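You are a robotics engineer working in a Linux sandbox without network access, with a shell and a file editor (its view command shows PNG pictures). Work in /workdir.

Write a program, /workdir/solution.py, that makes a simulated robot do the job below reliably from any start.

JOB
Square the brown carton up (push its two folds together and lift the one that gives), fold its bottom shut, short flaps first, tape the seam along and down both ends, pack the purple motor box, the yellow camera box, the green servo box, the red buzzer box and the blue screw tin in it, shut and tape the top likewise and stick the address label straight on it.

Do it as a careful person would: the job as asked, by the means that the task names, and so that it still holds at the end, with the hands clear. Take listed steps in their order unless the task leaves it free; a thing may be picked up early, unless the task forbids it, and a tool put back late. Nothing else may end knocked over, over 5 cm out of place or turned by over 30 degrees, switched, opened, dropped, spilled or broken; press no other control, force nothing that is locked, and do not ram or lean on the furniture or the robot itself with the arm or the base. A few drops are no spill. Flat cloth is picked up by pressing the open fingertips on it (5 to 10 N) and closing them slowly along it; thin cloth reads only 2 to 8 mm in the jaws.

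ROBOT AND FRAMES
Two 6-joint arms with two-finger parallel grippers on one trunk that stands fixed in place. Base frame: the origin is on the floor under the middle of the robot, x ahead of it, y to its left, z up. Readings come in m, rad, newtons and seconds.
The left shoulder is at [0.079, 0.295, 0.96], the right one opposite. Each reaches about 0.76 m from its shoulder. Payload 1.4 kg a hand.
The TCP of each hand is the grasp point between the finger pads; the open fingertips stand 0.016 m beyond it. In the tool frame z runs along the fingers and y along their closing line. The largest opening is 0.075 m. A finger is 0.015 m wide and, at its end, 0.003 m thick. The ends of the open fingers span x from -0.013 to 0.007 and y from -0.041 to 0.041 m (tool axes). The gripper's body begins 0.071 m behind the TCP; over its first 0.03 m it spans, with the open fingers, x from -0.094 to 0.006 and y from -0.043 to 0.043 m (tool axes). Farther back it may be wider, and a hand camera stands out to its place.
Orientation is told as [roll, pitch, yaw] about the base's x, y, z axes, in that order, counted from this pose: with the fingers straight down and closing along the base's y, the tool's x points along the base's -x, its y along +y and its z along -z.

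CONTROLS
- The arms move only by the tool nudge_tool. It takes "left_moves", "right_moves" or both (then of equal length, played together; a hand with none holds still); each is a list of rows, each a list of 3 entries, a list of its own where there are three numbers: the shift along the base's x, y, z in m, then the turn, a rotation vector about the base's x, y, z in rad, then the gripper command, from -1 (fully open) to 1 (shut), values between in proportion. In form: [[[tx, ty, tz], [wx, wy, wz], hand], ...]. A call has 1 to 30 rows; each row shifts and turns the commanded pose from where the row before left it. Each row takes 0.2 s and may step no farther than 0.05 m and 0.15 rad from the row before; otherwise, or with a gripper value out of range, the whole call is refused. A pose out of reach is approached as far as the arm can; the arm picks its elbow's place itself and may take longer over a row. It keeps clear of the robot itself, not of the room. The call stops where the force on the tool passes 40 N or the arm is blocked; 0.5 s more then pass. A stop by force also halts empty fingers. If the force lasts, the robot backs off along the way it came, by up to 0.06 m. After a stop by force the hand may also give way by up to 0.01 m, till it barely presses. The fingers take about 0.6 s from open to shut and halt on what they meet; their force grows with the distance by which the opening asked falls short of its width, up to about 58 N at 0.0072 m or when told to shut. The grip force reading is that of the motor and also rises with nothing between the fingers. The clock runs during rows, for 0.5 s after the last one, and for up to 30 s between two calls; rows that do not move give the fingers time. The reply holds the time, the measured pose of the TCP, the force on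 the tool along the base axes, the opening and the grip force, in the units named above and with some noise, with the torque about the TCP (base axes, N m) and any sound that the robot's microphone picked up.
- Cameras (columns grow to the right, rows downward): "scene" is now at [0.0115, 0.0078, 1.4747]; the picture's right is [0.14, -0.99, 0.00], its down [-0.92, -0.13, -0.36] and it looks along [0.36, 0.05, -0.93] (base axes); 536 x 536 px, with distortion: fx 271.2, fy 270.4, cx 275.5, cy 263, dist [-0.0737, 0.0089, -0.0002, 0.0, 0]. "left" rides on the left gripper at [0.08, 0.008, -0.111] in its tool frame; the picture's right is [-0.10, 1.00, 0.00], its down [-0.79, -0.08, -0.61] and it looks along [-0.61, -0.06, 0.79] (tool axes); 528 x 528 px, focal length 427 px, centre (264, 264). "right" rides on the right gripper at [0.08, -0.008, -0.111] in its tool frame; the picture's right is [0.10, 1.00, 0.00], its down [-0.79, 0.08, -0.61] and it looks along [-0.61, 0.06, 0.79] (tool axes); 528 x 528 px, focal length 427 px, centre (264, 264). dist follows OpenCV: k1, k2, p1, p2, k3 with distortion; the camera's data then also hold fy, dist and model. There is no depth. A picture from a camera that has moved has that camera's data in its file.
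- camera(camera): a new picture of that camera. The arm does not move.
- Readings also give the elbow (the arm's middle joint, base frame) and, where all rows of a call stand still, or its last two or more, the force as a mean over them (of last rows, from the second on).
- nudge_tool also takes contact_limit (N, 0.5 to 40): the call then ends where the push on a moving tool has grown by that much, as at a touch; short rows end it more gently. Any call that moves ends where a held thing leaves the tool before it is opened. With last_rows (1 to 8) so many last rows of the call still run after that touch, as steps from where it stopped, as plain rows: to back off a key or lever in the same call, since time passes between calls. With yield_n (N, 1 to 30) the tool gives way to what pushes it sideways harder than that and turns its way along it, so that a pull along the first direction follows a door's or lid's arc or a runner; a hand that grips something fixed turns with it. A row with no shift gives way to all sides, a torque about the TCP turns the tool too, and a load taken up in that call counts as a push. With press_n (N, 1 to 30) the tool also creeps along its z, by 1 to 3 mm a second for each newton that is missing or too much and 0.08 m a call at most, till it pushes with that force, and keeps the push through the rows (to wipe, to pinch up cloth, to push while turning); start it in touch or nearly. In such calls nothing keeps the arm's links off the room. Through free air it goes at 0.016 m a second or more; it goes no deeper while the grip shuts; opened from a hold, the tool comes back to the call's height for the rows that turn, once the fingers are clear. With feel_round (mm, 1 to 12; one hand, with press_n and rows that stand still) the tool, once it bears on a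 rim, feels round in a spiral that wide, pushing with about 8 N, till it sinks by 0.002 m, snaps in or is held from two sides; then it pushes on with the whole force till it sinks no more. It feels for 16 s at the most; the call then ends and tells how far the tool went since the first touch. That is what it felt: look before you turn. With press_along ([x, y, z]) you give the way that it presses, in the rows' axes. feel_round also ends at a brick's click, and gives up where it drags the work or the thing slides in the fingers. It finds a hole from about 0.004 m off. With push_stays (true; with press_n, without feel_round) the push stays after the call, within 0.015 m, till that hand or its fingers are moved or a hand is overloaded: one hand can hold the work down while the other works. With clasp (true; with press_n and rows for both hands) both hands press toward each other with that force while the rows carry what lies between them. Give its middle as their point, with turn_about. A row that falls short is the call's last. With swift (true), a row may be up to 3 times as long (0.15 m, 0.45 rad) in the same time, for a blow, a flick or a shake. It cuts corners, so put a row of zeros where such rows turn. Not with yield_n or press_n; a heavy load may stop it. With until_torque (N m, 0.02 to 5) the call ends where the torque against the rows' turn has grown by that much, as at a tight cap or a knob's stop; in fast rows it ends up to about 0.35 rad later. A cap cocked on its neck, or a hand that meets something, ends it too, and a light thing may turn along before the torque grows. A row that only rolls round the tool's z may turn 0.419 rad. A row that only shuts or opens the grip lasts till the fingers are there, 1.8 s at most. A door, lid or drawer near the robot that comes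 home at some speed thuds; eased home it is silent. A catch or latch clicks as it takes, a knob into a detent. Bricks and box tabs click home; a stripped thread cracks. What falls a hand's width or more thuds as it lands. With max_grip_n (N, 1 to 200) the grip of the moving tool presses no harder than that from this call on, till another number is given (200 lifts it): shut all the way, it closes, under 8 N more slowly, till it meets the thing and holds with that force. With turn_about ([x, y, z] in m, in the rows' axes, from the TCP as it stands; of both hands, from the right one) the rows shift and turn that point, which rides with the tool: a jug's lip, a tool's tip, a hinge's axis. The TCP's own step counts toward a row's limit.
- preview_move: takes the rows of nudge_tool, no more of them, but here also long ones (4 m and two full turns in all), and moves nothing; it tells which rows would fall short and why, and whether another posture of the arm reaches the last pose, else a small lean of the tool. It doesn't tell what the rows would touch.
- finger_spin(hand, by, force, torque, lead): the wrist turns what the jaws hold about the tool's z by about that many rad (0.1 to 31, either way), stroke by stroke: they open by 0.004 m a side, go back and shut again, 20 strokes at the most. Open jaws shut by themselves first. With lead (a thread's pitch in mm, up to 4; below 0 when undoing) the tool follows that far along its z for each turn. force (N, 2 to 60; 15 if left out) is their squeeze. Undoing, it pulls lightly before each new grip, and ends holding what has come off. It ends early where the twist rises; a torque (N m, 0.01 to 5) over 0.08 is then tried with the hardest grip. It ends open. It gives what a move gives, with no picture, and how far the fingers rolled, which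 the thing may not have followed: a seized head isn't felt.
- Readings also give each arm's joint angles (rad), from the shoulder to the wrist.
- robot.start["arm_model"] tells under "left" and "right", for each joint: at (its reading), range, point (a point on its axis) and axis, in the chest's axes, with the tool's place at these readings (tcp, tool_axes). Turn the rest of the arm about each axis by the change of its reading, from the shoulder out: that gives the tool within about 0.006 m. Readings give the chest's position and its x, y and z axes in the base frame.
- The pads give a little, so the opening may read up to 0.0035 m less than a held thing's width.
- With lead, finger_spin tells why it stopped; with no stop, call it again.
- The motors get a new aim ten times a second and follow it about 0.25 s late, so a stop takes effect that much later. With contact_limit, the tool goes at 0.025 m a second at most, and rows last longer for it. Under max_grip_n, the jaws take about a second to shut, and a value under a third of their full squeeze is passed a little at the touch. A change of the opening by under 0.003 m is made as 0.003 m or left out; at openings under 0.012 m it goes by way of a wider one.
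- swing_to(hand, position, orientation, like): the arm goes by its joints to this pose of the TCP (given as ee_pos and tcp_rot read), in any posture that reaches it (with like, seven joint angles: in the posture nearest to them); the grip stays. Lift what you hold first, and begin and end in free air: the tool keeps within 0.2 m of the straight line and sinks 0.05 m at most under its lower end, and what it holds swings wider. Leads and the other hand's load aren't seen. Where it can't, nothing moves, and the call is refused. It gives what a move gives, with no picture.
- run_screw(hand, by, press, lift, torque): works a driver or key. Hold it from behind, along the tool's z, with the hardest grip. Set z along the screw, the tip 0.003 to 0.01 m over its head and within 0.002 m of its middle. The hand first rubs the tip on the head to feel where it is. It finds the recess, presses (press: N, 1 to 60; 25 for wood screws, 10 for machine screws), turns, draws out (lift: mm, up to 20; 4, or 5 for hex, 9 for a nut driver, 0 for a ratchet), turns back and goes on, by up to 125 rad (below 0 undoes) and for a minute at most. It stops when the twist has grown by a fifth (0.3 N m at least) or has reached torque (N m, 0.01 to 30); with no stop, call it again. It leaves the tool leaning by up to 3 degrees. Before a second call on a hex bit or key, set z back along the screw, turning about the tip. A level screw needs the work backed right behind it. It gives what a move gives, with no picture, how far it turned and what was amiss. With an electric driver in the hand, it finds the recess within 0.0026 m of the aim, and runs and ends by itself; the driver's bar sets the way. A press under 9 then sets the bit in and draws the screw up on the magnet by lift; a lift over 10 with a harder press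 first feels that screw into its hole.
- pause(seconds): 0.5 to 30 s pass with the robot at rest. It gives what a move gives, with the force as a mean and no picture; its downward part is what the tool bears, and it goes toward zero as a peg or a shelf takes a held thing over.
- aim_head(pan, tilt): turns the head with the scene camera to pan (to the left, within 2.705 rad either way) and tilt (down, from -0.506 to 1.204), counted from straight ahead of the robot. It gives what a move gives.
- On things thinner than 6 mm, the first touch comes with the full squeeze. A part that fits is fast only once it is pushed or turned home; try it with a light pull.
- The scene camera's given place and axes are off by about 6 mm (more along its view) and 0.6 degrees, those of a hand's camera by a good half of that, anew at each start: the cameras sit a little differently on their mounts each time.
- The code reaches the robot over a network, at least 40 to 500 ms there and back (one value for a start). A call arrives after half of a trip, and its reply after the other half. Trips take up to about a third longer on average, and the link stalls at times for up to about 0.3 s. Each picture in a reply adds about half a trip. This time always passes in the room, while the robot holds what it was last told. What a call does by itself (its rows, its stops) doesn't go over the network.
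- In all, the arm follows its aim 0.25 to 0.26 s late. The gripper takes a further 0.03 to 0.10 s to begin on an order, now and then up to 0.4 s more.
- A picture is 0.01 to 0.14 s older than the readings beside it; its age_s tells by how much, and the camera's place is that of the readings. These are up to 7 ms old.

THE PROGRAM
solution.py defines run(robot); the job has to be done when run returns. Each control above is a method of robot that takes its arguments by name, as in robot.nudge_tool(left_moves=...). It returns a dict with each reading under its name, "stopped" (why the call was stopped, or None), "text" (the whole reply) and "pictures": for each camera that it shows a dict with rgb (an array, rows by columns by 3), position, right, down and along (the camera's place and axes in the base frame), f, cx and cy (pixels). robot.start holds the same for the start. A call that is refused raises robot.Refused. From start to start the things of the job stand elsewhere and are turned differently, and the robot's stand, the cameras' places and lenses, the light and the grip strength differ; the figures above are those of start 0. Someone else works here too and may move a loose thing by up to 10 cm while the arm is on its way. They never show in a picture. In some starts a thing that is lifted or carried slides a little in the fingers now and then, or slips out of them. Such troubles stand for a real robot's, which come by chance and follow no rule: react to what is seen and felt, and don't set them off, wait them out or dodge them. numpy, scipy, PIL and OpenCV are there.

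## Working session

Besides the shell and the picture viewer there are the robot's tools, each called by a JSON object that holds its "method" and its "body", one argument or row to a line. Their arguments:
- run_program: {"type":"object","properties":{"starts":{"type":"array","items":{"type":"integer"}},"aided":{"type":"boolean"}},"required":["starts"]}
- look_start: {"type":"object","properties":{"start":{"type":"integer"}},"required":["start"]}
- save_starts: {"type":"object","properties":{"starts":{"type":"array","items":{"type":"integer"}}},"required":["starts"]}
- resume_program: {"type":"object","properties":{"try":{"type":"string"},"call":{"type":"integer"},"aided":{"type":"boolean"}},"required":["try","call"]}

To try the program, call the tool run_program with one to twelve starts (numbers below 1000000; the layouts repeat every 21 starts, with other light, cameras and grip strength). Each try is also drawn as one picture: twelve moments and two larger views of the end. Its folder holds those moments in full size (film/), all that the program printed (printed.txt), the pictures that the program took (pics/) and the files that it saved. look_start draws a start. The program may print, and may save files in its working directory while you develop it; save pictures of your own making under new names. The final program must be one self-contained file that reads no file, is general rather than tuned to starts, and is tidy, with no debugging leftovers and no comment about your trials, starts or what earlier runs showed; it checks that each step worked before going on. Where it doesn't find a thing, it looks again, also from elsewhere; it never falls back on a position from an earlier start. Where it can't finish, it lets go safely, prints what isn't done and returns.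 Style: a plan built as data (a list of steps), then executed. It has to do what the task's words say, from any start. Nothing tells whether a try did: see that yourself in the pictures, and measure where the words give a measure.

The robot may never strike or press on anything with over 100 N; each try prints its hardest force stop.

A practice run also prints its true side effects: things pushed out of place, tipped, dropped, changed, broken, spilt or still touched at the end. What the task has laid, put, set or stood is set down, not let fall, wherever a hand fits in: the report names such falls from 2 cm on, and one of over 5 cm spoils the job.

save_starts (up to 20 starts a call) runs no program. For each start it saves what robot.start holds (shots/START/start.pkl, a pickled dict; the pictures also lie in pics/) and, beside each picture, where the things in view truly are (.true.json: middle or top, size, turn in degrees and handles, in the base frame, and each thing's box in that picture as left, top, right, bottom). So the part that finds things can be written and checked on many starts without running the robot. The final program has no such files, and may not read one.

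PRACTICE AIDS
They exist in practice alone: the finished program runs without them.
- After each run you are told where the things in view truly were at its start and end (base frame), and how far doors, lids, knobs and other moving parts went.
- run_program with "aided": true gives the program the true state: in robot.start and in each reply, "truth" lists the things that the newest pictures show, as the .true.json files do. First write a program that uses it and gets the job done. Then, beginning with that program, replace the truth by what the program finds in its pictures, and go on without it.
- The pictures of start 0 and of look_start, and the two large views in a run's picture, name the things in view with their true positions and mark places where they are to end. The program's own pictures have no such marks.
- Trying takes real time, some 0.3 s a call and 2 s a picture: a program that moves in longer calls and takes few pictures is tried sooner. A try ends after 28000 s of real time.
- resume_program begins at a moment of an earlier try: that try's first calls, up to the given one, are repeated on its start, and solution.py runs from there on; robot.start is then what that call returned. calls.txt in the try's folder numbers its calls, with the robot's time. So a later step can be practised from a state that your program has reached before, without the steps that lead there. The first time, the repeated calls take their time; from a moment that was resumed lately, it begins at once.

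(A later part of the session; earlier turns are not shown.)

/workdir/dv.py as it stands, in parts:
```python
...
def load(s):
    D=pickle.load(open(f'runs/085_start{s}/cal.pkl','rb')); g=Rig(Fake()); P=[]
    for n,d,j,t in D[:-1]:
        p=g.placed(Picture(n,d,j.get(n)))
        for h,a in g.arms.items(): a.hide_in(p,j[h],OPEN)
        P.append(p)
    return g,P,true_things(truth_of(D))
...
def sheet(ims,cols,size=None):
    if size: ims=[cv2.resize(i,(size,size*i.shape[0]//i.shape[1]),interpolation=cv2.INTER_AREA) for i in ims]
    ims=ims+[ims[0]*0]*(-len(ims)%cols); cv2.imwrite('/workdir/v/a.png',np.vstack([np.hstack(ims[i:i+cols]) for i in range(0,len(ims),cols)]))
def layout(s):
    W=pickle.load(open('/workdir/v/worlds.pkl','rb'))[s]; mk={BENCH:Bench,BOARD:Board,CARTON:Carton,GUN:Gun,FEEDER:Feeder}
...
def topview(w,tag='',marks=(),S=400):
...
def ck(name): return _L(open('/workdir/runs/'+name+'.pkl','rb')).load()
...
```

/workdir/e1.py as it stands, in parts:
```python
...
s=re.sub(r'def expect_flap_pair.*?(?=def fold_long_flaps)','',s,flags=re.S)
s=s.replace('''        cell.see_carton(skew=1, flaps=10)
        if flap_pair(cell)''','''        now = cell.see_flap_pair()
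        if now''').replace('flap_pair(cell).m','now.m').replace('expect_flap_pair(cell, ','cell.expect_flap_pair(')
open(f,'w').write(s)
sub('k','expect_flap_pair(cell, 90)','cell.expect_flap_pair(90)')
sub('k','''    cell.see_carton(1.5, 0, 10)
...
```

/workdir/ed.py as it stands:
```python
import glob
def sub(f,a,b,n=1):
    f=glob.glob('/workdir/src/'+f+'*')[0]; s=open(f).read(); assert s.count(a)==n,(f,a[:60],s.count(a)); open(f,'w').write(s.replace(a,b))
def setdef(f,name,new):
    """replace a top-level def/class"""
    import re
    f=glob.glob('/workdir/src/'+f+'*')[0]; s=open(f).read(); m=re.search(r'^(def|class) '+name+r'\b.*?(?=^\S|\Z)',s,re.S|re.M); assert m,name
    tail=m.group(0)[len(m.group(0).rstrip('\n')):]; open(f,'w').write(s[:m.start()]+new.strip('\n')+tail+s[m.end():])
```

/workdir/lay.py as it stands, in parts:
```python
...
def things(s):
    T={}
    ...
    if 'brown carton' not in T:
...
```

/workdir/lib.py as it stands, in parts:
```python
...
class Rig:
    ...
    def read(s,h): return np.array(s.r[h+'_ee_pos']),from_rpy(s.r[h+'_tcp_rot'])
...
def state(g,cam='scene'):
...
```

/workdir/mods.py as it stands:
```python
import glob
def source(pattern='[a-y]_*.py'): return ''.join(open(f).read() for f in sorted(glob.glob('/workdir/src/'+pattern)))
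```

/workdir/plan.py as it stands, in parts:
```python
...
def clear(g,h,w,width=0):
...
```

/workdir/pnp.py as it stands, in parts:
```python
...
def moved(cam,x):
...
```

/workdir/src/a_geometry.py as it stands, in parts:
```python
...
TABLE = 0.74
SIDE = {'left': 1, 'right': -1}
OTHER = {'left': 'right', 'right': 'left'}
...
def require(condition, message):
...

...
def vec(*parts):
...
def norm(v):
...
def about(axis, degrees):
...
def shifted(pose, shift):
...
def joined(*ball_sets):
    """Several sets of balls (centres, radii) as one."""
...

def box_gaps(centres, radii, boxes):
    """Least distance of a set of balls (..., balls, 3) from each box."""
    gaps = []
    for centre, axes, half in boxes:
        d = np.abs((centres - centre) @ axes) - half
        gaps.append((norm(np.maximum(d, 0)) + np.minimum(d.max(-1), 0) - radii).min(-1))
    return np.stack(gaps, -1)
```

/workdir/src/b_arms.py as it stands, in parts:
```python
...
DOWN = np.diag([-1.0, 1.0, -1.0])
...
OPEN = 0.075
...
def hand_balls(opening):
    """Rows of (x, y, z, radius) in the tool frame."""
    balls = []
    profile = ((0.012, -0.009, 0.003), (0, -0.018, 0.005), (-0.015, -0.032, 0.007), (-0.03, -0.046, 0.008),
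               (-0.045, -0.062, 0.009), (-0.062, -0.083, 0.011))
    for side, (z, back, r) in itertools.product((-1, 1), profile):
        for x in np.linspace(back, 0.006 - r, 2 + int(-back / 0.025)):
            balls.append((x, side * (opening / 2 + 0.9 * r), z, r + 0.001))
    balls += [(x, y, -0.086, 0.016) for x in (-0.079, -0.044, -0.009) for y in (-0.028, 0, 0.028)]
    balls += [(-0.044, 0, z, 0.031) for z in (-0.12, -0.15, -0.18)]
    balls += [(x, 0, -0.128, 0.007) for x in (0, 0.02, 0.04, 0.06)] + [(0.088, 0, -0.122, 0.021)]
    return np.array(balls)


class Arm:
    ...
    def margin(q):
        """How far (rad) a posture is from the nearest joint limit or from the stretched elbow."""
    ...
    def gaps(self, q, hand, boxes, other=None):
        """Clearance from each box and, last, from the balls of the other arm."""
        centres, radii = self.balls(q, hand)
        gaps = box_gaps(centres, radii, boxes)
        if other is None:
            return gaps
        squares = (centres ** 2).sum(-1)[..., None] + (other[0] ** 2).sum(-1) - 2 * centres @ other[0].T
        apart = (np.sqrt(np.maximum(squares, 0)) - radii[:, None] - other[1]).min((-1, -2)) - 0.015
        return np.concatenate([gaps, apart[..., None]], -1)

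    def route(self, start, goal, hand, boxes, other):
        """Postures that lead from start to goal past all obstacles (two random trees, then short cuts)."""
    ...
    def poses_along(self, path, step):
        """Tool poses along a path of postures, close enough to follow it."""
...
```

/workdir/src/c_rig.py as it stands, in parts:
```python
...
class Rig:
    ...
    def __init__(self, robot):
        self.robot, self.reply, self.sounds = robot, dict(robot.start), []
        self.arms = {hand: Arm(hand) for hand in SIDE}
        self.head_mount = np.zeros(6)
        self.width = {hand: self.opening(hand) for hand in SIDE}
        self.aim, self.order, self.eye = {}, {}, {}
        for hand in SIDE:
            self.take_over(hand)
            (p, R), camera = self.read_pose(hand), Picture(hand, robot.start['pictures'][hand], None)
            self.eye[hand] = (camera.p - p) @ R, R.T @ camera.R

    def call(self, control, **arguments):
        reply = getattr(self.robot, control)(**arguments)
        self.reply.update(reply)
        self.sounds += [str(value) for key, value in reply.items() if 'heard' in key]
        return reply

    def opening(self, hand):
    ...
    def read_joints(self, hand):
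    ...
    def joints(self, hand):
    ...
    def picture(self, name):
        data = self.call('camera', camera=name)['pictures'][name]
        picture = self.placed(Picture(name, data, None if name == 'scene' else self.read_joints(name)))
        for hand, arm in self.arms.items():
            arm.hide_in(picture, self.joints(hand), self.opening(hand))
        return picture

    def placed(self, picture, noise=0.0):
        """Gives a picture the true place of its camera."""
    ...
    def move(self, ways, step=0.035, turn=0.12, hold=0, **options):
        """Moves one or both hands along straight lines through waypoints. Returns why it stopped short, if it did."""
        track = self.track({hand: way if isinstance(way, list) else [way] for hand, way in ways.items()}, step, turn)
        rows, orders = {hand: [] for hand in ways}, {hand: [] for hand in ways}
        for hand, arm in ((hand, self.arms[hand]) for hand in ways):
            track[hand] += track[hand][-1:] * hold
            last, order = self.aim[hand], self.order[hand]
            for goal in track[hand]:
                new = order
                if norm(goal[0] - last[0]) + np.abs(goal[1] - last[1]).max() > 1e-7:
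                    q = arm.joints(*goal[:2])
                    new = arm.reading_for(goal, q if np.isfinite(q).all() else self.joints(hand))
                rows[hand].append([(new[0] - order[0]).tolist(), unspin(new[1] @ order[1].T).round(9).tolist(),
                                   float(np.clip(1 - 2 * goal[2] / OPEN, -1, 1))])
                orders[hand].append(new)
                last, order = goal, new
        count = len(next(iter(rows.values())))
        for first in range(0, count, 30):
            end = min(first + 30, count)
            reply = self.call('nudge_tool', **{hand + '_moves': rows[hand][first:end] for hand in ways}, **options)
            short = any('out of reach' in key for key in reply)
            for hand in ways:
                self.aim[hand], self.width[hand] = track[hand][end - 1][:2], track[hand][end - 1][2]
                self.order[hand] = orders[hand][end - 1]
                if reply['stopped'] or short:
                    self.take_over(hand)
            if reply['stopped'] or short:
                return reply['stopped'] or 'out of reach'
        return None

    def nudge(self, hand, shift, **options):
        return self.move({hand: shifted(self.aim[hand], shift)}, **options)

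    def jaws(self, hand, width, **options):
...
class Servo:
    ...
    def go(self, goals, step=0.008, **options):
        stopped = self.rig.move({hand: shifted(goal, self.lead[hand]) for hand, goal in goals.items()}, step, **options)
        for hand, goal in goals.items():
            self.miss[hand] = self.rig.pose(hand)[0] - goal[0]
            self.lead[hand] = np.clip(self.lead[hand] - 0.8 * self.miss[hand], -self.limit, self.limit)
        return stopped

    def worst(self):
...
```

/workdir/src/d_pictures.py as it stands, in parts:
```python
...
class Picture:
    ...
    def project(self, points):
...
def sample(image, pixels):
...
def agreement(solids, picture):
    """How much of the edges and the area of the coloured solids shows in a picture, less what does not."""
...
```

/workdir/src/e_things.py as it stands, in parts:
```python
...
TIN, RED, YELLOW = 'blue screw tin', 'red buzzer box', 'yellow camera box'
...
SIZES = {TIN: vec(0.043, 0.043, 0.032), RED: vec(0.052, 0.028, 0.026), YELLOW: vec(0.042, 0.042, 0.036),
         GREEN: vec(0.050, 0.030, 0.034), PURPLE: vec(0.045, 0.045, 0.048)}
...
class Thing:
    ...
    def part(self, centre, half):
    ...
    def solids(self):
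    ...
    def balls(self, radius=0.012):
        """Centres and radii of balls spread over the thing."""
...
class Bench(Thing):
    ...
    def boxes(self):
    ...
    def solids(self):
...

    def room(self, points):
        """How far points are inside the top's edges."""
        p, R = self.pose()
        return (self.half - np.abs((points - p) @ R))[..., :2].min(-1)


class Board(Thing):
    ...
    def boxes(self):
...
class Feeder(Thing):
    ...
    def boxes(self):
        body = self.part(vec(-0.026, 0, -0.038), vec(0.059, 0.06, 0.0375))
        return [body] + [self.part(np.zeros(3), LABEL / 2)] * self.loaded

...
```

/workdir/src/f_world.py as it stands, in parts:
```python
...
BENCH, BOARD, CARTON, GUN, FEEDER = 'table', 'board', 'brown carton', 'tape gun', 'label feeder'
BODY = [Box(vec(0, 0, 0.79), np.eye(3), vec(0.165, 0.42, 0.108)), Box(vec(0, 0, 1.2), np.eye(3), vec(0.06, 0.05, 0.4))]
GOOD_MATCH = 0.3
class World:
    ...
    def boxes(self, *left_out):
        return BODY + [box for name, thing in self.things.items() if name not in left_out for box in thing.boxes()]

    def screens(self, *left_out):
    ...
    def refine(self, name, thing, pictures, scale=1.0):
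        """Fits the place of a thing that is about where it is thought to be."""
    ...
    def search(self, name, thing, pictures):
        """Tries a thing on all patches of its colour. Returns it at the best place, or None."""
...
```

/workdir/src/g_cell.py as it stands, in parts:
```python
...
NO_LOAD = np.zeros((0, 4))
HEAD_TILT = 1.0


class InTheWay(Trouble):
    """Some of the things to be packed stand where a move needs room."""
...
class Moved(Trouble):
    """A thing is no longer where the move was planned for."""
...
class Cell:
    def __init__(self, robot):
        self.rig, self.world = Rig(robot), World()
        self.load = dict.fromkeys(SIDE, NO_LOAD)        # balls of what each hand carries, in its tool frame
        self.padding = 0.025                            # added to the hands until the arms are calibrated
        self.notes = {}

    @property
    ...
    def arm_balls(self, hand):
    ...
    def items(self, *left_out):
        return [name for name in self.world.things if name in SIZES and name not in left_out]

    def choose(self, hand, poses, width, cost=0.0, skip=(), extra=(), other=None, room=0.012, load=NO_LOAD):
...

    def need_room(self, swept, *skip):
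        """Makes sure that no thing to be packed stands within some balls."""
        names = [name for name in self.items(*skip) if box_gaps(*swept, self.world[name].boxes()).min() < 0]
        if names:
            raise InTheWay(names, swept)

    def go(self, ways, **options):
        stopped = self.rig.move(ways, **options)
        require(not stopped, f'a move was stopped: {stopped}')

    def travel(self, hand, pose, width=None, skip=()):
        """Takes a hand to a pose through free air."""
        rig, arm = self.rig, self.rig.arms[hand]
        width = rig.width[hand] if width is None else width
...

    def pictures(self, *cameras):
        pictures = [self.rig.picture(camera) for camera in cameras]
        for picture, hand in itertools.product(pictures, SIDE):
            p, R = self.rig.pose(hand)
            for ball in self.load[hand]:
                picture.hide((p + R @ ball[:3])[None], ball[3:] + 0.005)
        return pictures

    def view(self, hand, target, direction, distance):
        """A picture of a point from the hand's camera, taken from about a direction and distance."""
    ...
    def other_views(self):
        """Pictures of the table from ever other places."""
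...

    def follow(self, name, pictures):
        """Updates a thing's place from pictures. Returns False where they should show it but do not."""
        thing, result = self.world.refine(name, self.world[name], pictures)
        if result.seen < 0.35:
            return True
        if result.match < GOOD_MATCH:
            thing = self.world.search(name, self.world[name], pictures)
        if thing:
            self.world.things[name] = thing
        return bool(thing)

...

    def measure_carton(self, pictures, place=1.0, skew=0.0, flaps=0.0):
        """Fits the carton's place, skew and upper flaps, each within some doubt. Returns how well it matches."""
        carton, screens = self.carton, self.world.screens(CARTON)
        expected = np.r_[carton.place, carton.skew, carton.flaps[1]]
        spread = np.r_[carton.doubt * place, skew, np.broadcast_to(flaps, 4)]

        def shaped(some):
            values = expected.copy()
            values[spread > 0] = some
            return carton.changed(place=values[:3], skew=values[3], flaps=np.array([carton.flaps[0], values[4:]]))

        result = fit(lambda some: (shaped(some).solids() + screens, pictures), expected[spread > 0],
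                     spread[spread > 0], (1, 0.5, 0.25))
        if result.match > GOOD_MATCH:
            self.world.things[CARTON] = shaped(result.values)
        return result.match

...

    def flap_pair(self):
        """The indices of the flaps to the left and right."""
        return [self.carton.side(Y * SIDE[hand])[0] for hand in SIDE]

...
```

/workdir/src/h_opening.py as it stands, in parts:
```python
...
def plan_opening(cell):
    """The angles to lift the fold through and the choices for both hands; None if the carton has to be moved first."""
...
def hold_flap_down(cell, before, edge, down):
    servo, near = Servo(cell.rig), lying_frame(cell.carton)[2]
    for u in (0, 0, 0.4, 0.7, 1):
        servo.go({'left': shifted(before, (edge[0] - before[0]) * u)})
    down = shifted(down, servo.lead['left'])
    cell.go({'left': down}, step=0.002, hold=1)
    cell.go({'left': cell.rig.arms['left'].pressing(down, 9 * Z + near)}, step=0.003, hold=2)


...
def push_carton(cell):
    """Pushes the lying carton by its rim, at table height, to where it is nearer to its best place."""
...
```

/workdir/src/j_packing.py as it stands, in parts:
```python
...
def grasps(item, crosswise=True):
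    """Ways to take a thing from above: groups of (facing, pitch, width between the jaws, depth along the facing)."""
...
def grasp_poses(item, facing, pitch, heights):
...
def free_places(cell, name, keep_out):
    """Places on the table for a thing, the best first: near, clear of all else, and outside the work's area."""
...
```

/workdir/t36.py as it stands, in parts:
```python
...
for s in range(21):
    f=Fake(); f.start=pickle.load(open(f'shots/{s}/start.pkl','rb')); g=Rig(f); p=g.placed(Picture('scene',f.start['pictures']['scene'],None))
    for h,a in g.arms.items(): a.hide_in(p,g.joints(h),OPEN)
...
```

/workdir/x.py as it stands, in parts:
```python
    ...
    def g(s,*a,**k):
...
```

View /workdir/v/a.png

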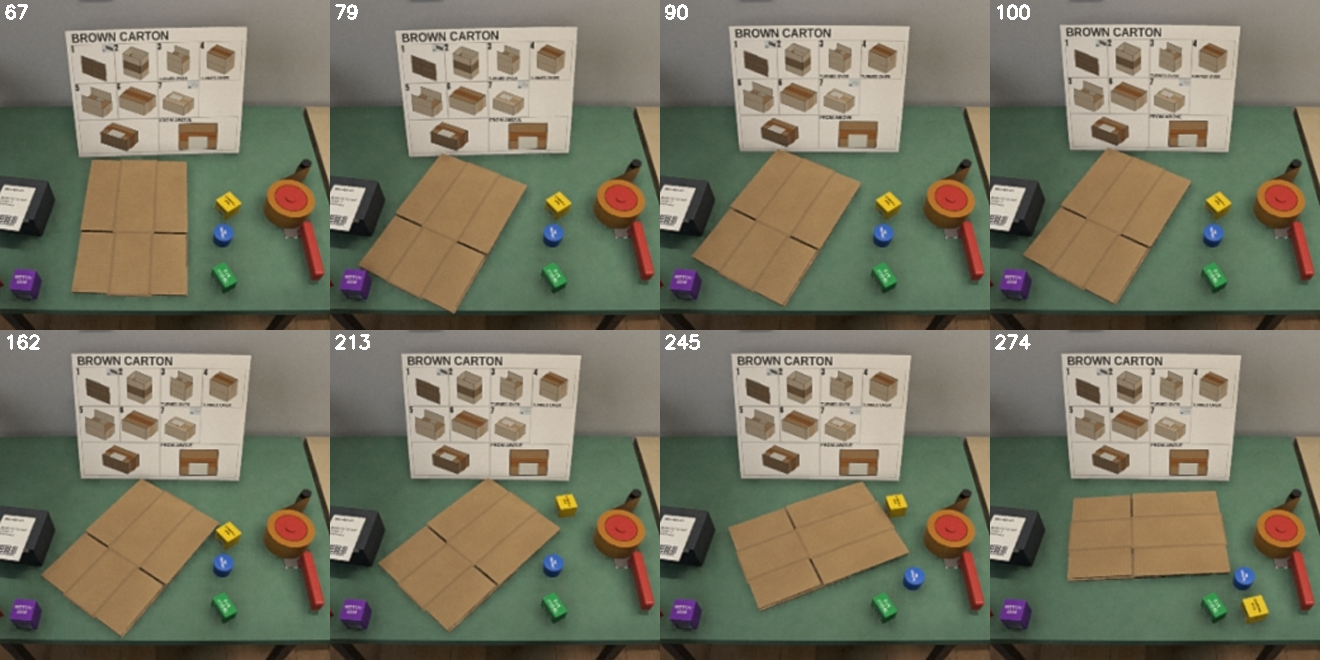

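```bash
cd /workdir; cat > t44.py <<'EOF'
from dv import *
import dv
c=ck('093_start14/fail')[0]; ims=[topview(c.world,'14')]
name=TIN; item=c.world[name]
for (facing,pitch,width,_),hand in itertools.product(grasps(item),SIDE):
    arm=c.rig.arms[hand]; p,R=grasp_poses(item,facing,pitch,vec(.06,.03,0)); R=np.broadcast_to(R,p.shape+(3,)); q=arm.joints(p,R); m=arm.margin(q).min(1); ok=m>0.03
    names=['plate','trunk']+[n for n,t in c.world.things.items() if n not in(name,BENCH) for b in t.boxes()]
    if not ok.any(): print(hand,'no reach'); continue
    G=arm.gaps(q[ok],c.hand(hand,width+.013),c.world.boxes(name,BENCH)).min(1); i=np.argsort(-G.min(1))[:3]
    print(hand,ok.sum(),[(facing[ok][k,0],pitch[ok][k,0],G[k].min().round(3),names[G[k].argmin()]) for k in i])
try: plan_opening(c)
except InTheWay as e: sw=e.swept; print(len(free_places(c,name,sw)),free_places(c,name,sw)[:5])
c=ck('093_start13/c150')[0]; ims.append(topview(c.world,'13',[vec(.677,.157,0)]))
class S(Exception): pass
def tr(s,hand,pose,*a):
    arm=s.rig.arms[hand]; q=arm.joints(*pose); names=['plate','trunk']+[n for n,t in s.world.things.items() for b in t.boxes()]; ce,ra=arm.balls(q,hand_balls(0)); g=box_gaps(ce[:,None],ra[:,None],s.world.boxes())
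    print(pose,q)
    for k in np.argsort(g.min(0))[:4]: print(names[k],g[:,k].min().round(3),g[:,k].argmin(),ce[g[:,k].argmin()])
    raise S
Cell.travel=tr
try: push_carton(c)
except S: pass
print(c.world[BOARD].place,c.world[FEEDER].place)
sheet(ims,2)
EOF
python t44.py; grep -n " s " runs/093_start13/calls.txt | sed -n '151,152p'; ls runs/093_start13/film
```

```text
left 6 [(np.float64(345.0), np.float64(55.0), np.float64(-0.013), 'brown carton'), (np.float64(315.0), np.float64(55.0), np.float64(-0.013), 'brown carton'), (np.float64(300.0), np.float64(55.0), np.float64(-0.013), 'brown carton')]
right 75 [(np.float64(60.0), np.float64(30.0), np.float64(-0.01), 'brown carton'), (np.float64(15.0), np.float64(30.0), np.float64(-0.011), 'brown carton'), (np.float64(0.0), np.float64(30.0), np.float64(-0.011), 'brown carton')]
63 [[ 0.655 -0.095  0.756]
 [ 0.64  -0.095  0.756]
 [ 0.655 -0.11   0.756]
 [ 0.64  -0.215  0.756]
 [ 0.655 -0.215  0.756]]
(array([0.6734, 0.1598, 0.7907]), array([[-0.7185,  0.4864,  0.4972],
       [ 0.2   ,  0.8291, -0.522 ],
       [-0.6662, -0.2756, -0.693 ]])) [ 0.1153  1.203   0.8796  0.3974  1.0892 -0.1305]
label feeder 0.001 64 [0.5495 0.2411 0.8167]
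label feeder 0.023 64 [0.5495 0.2411 0.8167]
brown carton 0.027 11 [0.6759 0.1519 0.7812]
brown carton 0.034 11 [0.6759 0.1519 0.7812]
[0.7445 0.0051 2.115 ] [  0.5185   0.3285 172.1013]
151:151 281.4 s nudge_tool
152:152 281.4 s camera
00_0s.png
01_84s.png
02_150s.png
03_217s.png
04_298s.png
05_338s.png
06_377s.png
07_417s.png
08_477s.png
09_500s.png
10_532s.png
11_564s.png
```

View /workdir/v/a.png

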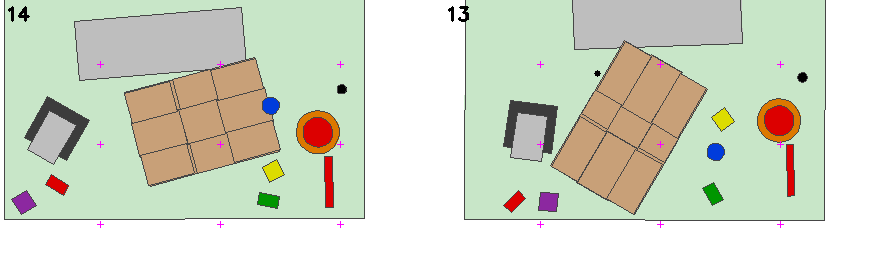

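```bash
cd /workdir; cat > t45.py <<'EOF'
from dv import *
import glob
ims=[]
for s in range(21):
    st=pickle.load(open(f'shots/{s}/start.pkl','rb')); p=Picture('scene',st['pictures']['scene'],None)
    pts=np.stack(np.broadcast_arrays(*np.ogrid[0.95:0.2:-0.004,0.8:-0.8:-0.004],TABLE),-1)
    im=np.clip(sample(p.image,p.project(pts))[...,::-1]*255,0,255).astype(np.uint8).copy(); cv2.putText(im,str(s),(5,20),0,0.7,(255,255,255),2); ims.append(im)
    print(s,layout(s)[BENCH].place.round(2),end='; ')
sheet(ims,4)
EOF
python t45.py
```

```text
0 [0.57 0.04 0.52]; 1 [0.66 0.04 0.33]; 2 [0.62 0.04 0.13]; 3 [ 0.66 -0.01  0.31]; 4 [0.66 0.04 0.32]; 5 [0.66 0.04 0.29]; 6 [ 0.62  0.04 -0.43]; 7 [0.66 0.04 0.06]; 8 [ 0.62 -0.06  0.62]; 9 [ 0.62  0.09 -0.66]; 10 [ 0.62 -0.07  0.32]; 11 [ 0.67 -0.06 -0.14]; 12 [ 0.62 -0.01  0.82]; 13 [ 0.61  0.04 -0.34]; 14 [ 0.62  0.09 -0.03]; 15 [ 0.62  0.04 -0.06]; 16 [ 0.62 -0.01  0.19]; 17 [ 0.66 -0.01 -0.43]; 18 [ 0.62 -0.01  0.23]; 19 [ 0.57 -0.06  0.26]; 20 [ 0.67 -0.01 -0.12]; 
```

View /workdir/v/a.png

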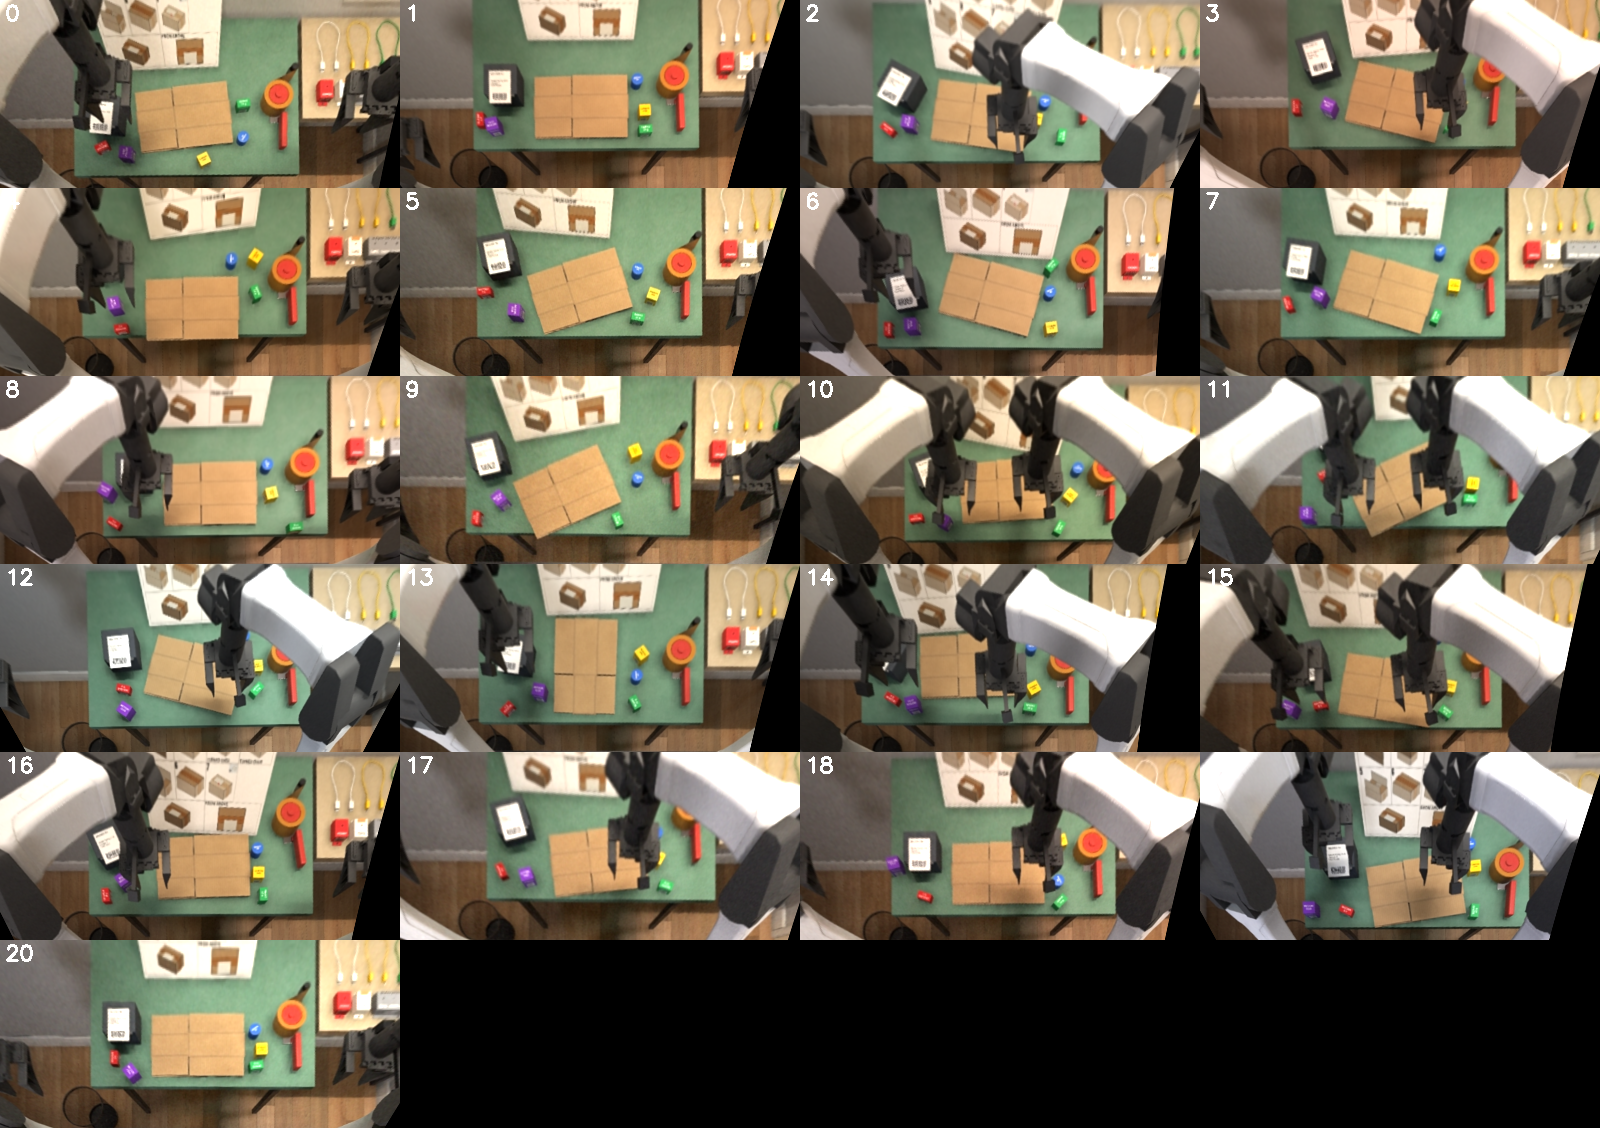

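```bash
cd /workdir; cp -r src src_0300; cat > e1.py <<'EOF'
from ed import *
# ---- camera shape, neighbour bench
sub('b','''    balls += [(x, 0, -0.128, 0.007) for x in (0, 0.02, 0.04, 0.06)] + [(0.088, 0, -0.122, 0.021)]
''','''    balls += [(x, 0, -0.128, 0.007) for x in (0, 0.02, 0.04, 0.06)]
    balls += [(x, y, z, 0.017) for x, z in ((0.08, -0.128), (0.096, -0.116)) for y in (-0.01, 0.01)]
''')
sub('b','''        squares = (centres ** 2).sum(-1)[..., None] + (other[0] ** 2).sum(-1) - 2 * centres @ other[0].T
        apart = (np.sqrt(np.maximum(squares, 0)) - radii[:, None] - other[1]).min((-1, -2)) - 0.015
        return np.concatenate([gaps, apart[..., None]], -1)
''','''        return np.concatenate([gaps, ball_gap(centres, radii, *other)[..., None] - 0.015], -1)
''')
sub('a','''def box_gaps(''','''def ball_gap(centres, radii, other_centres, other_radii):
    """Least distance between two sets of balls."""
    squares = ((centres ** 2).sum(-1)[..., None] + (other_centres ** 2).sum(-1)[..., None, :]
               - 2 * centres @ np.swapaxes(other_centres, -1, -2))
    return (np.sqrt(np.maximum(squares, 0)) - radii[:, None] - other_radii).min((-1, -2))


def box_gaps(''')
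sub('e','''    def room(self, points):''','''    def neighbour(self):
        """The space of the things on the next bench."""
        return self.part(vec(0.2, -self.half[1] - 0.3, 0.03), (0.3, 0.24, 0.06))

    def room(self, points):''')
sub('e',"vec(0.059, 0.06, 0.0375))","vec(0.061, 0.062, 0.0375))")
sub('f','''        return BODY + [box for name, thing in self.things.items() if name not in left_out for box in thing.boxes()]
''','''        boxes = [box for name, thing in self.things.items() if name not in left_out for box in thing.boxes()]
        return BODY + [self[BENCH].neighbour()] * (BENCH in self.things) + boxes if self.things else BODY
''')
sub('f','''        return BODY + [self[BENCH].neighbour()] * (BENCH in self.things) + boxes if self.things else BODY
''','''        return BODY + boxes + ([self[BENCH].neighbour()] if BENCH in self.things else [])
''')
# ---- rig: picture reuse, servo raises
sub('c','''        self.aim, self.order, self.eye = {}, {}, {}
''','''        self.aim, self.order, self.eye, self.fresh = {}, {}, {}, {}
''')
sub('c','''        self.reply.update(reply)
''','''        self.reply.update(reply)
        if control != 'camera':
            self.fresh.clear()
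''')
sub('c','''        data = self.call('camera', camera=name)['pictures'][name]
        picture = self.placed(Picture(name, data, None if name == 'scene' else self.read_joints(name)))
''','''        """A camera's picture; it is taken anew once the robot has moved."""
        if name not in self.fresh:
            self.fresh[name] = self.call('camera', camera=name)['pictures'][name]
        picture = self.placed(Picture(name, self.fresh[name], None if name == 'scene' else self.read_joints(name)))
''')
sub('c','''    def nudge(self, hand, shift, **options):
        return self.move({hand: shifted(self.aim[hand], shift)}, **options)
''','''    def go(self, ways, **options):
        stopped = self.move(ways, **options)
        require(not stopped, f'a move was {stopped}')

    def nudge(self, hand, shift, **options):
        return self.move({hand: shifted(self.aim[hand], shift)}, **options)
''')
sub('c',"reply['stopped'] or 'out of reach'","reply['stopped'] or 'cut short, out of reach'")
sub('c','''        for hand, goal in goals.items():
            self.miss[hand] = self.rig.pose(hand)[0] - goal[0]
            self.lead[hand] = np.clip(self.lead[hand] - 0.8 * self.miss[hand], -self.limit, self.limit)
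        return stopped
''','''        require(not stopped or 'left the tool' in stopped, f'a move was {stopped}')
        for hand, goal in goals.items():
            self.miss[hand] = self.rig.pose(hand)[0] - goal[0]
            self.lead[hand] = np.clip(self.lead[hand] - 0.8 * self.miss[hand] * (not stopped), -self.limit, self.limit)

    def follow(self, hand, way, step=0.015):
        for pose in way:
            self.go({hand: pose}, step)
''')
# ---- cell
sub('g','''        self.notes = {}
''','''        self.held = {}                                  # the thing to be packed that a hand carries
        self.grip = self.gun_home = self.gun_rest = None
        self.lost = set()                               # things that are not where they were last seen
        self.stuck = set()                              # things that could not be set aside
''')
sub('g','''        return [name for name in self.world.things if name in SIZES and name not in left_out]
''','''        """The things that can be set aside."""
        return [name for name in self.world.things if name in SIZES and name not in (*left_out, *self.stuck)]
''')
import re
f='/workdir/src/g_cell.py'; s=open(f).read()
a=s.index('    def need_room('); b=s.index('    def pictures(')
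s=s[:a]+'''    def need_room(self, needed, wanted=None):
        """Makes sure that no thing to be packed stands within the needed balls nor, if it can be helped, the wanted."""
        def within(balls, names):
            return [name for name in names if name in self.world.things
                    and box_gaps(*balls, self.world[name].boxes()).min() < 0]

        require(not within(needed, self.stuck), 'there is no room')
        both = joined(needed, wanted or needed)
        if names := within(both, self.items()):
            raise InTheWay(names, both)

    def way_to(self, hand, pose, width):
        """Waypoints that lead a hand to a pose through free air."""
        rig, arm = self.rig, self.rig.arms[hand]
        width = rig.width[hand] if width is None else width
        start, goal = arm.joints(*rig.aim[hand]), arm.joints(*pose[:2])
        require(arm.margin(goal) > 0, 'a pose is out of reach')
        path = arm.route(start if arm.margin(start) > -0.2 else rig.joints(hand), goal,
                         self.hand(hand, max(width, rig.width[hand])), self.world.boxes(), self.arm_balls(OTHER[hand]))
        return [pose + (width,) for pose in arm.poses_along(path, 0.025 if len(self.load[hand]) else 0.038)]

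    def travel(self, hand, pose, width=None):
        self.rig.go({hand: self.way_to(hand, pose, width)}, step=0.04, hold=1)

    def travel_both(self, poses, widths=(None, None)):
        """Moves the hands together where they keep apart that way, else one after the other."""
        ways = {hand: self.way_to(hand, pose, width) for (hand, pose), width in zip(poses.items(), widths)}
        rows, balls = np.arange(max(map(len, ways.values()))), []
        for hand, way in ways.items():
            arm, (p, R, _) = self.rig.arms[hand], map(np.array, zip(*way))
            balls += arm.balls(arm.joints(p, R)[np.minimum(rows, len(way) - 1)], self.hand(hand, OPEN))
        apart = ball_gap(*balls)
        if apart.min() > min(0.07, apart[0] - 0.005, apart[-1] - 0.005) > 0.02:
            self.rig.go(ways, step=0.04, hold=1)
        else:
            for (hand, pose), width in zip(poses.items(), widths):
                self.travel(hand, pose, width)

    def park(self, *hands):
        """Takes hands out of the way and out of the head's view."""
        poses = {hand: PARKED[hand] for hand in hands or SIDE if not self.parked(hand)}
        if len(poses) == 2:
            self.travel_both(poses)
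        elif poses:
            self.travel(*poses.popitem())

    def parked(self, hand):
        return norm(self.rig.aim[hand][0] - PARKED[hand][0]) < 0.03

'''+s[b:]
s=s.replace("HEAD_TILT = 1.0\n","HEAD_TILT = 1.0\nPARKED = {hand: (vec(0.33, 0.42 * side, 1.05), about(Y, -25) @ DOWN) for hand, side in SIDE.items()}\n")
a=s.index('    def follow('); b=s.index('    def measure_carton(')
s=s[:a]+'''    def search(self, name, pictures):
        if found := self.world.search(name, self.world[name], pictures):
            self.world.things[name] = found
            self.lost.discard(name)

    def look(self, *names):
        """Looks at the table afresh. The named things are searched for until they are found."""
        self.park()
        pictures = self.pictures('scene')
        for name in [name for name in self.world.things if name not in (BENCH, BOARD)]:
            thing, result = self.world.refine(name, self.world[name], pictures)
            if result.seen > 0.35 and result.match > GOOD_MATCH:
                self.world.things[name] = thing
                self.lost.discard(name)
            elif result.seen > 0.35 or name in self.lost:
                self.lost.add(name)
                self.search(name, pictures)
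        views = self.other_views()
        while lost := sorted(self.lost & set(names)):
            require(pictures := next(views, None), f'the {lost[0]} is nowhere to be seen')
            for name in lost:
                self.search(name, pictures)
        self.park()

    def confirm(self, name, way, *cameras):
        """A last look before the hand closes in. Returns the waypoints, shifted along with the thing."""
        before, pictures = self.world[name], self.pictures(*cameras)
        after, result = self.world.refine(name, before, pictures)
        if result.seen < 0.25:
            return way
        if result.match < GOOD_MATCH:
            self.lost.add(name)
            self.search(name, pictures)
            raise Moved(f'the {name} is not where it was')
        if getattr(before, 'round', False):
            after.place[2] = before.place[2]
        self.world.things[name] = after
        if norm(after.place[:2] - before.place[:2]) > 0.012:
            raise Moved(f'the {name} has been shifted')
        (p0, R0), (p1, R1) = before.pose(), after.pose()
        return [(p1 + R1 @ R0.T @ (pose[0] - p0), R1 @ R0.T @ pose[1]) + tuple(pose[2:]) for pose in way]

'''+s[b:]
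s=s.replace('''    def flap_pair(self):''','''    def recognise(self, *states):
        """Looks which of some states the carton is in."""
        self.park()
        pictures = self.pictures('scene')
        states = [self.world.refine(CARTON, state, pictures, 3)[0] for state in states]
        self.world.things[CARTON] = max(states, key=lambda state: agreement(state.solids(), pictures[0]))

    def flap_pair(self):''')
open(f,'w').write(s)
import glob
for f in glob.glob('/workdir/src/[h-y]_*.py'):
    s=open(f).read(); s=s.replace('cell.go(','cell.rig.go('); open(f,'w').write(s)
EOF
python e1.py; grep -n "cell.rig.go(" src/*.py | wc -l
```

```text
24
```

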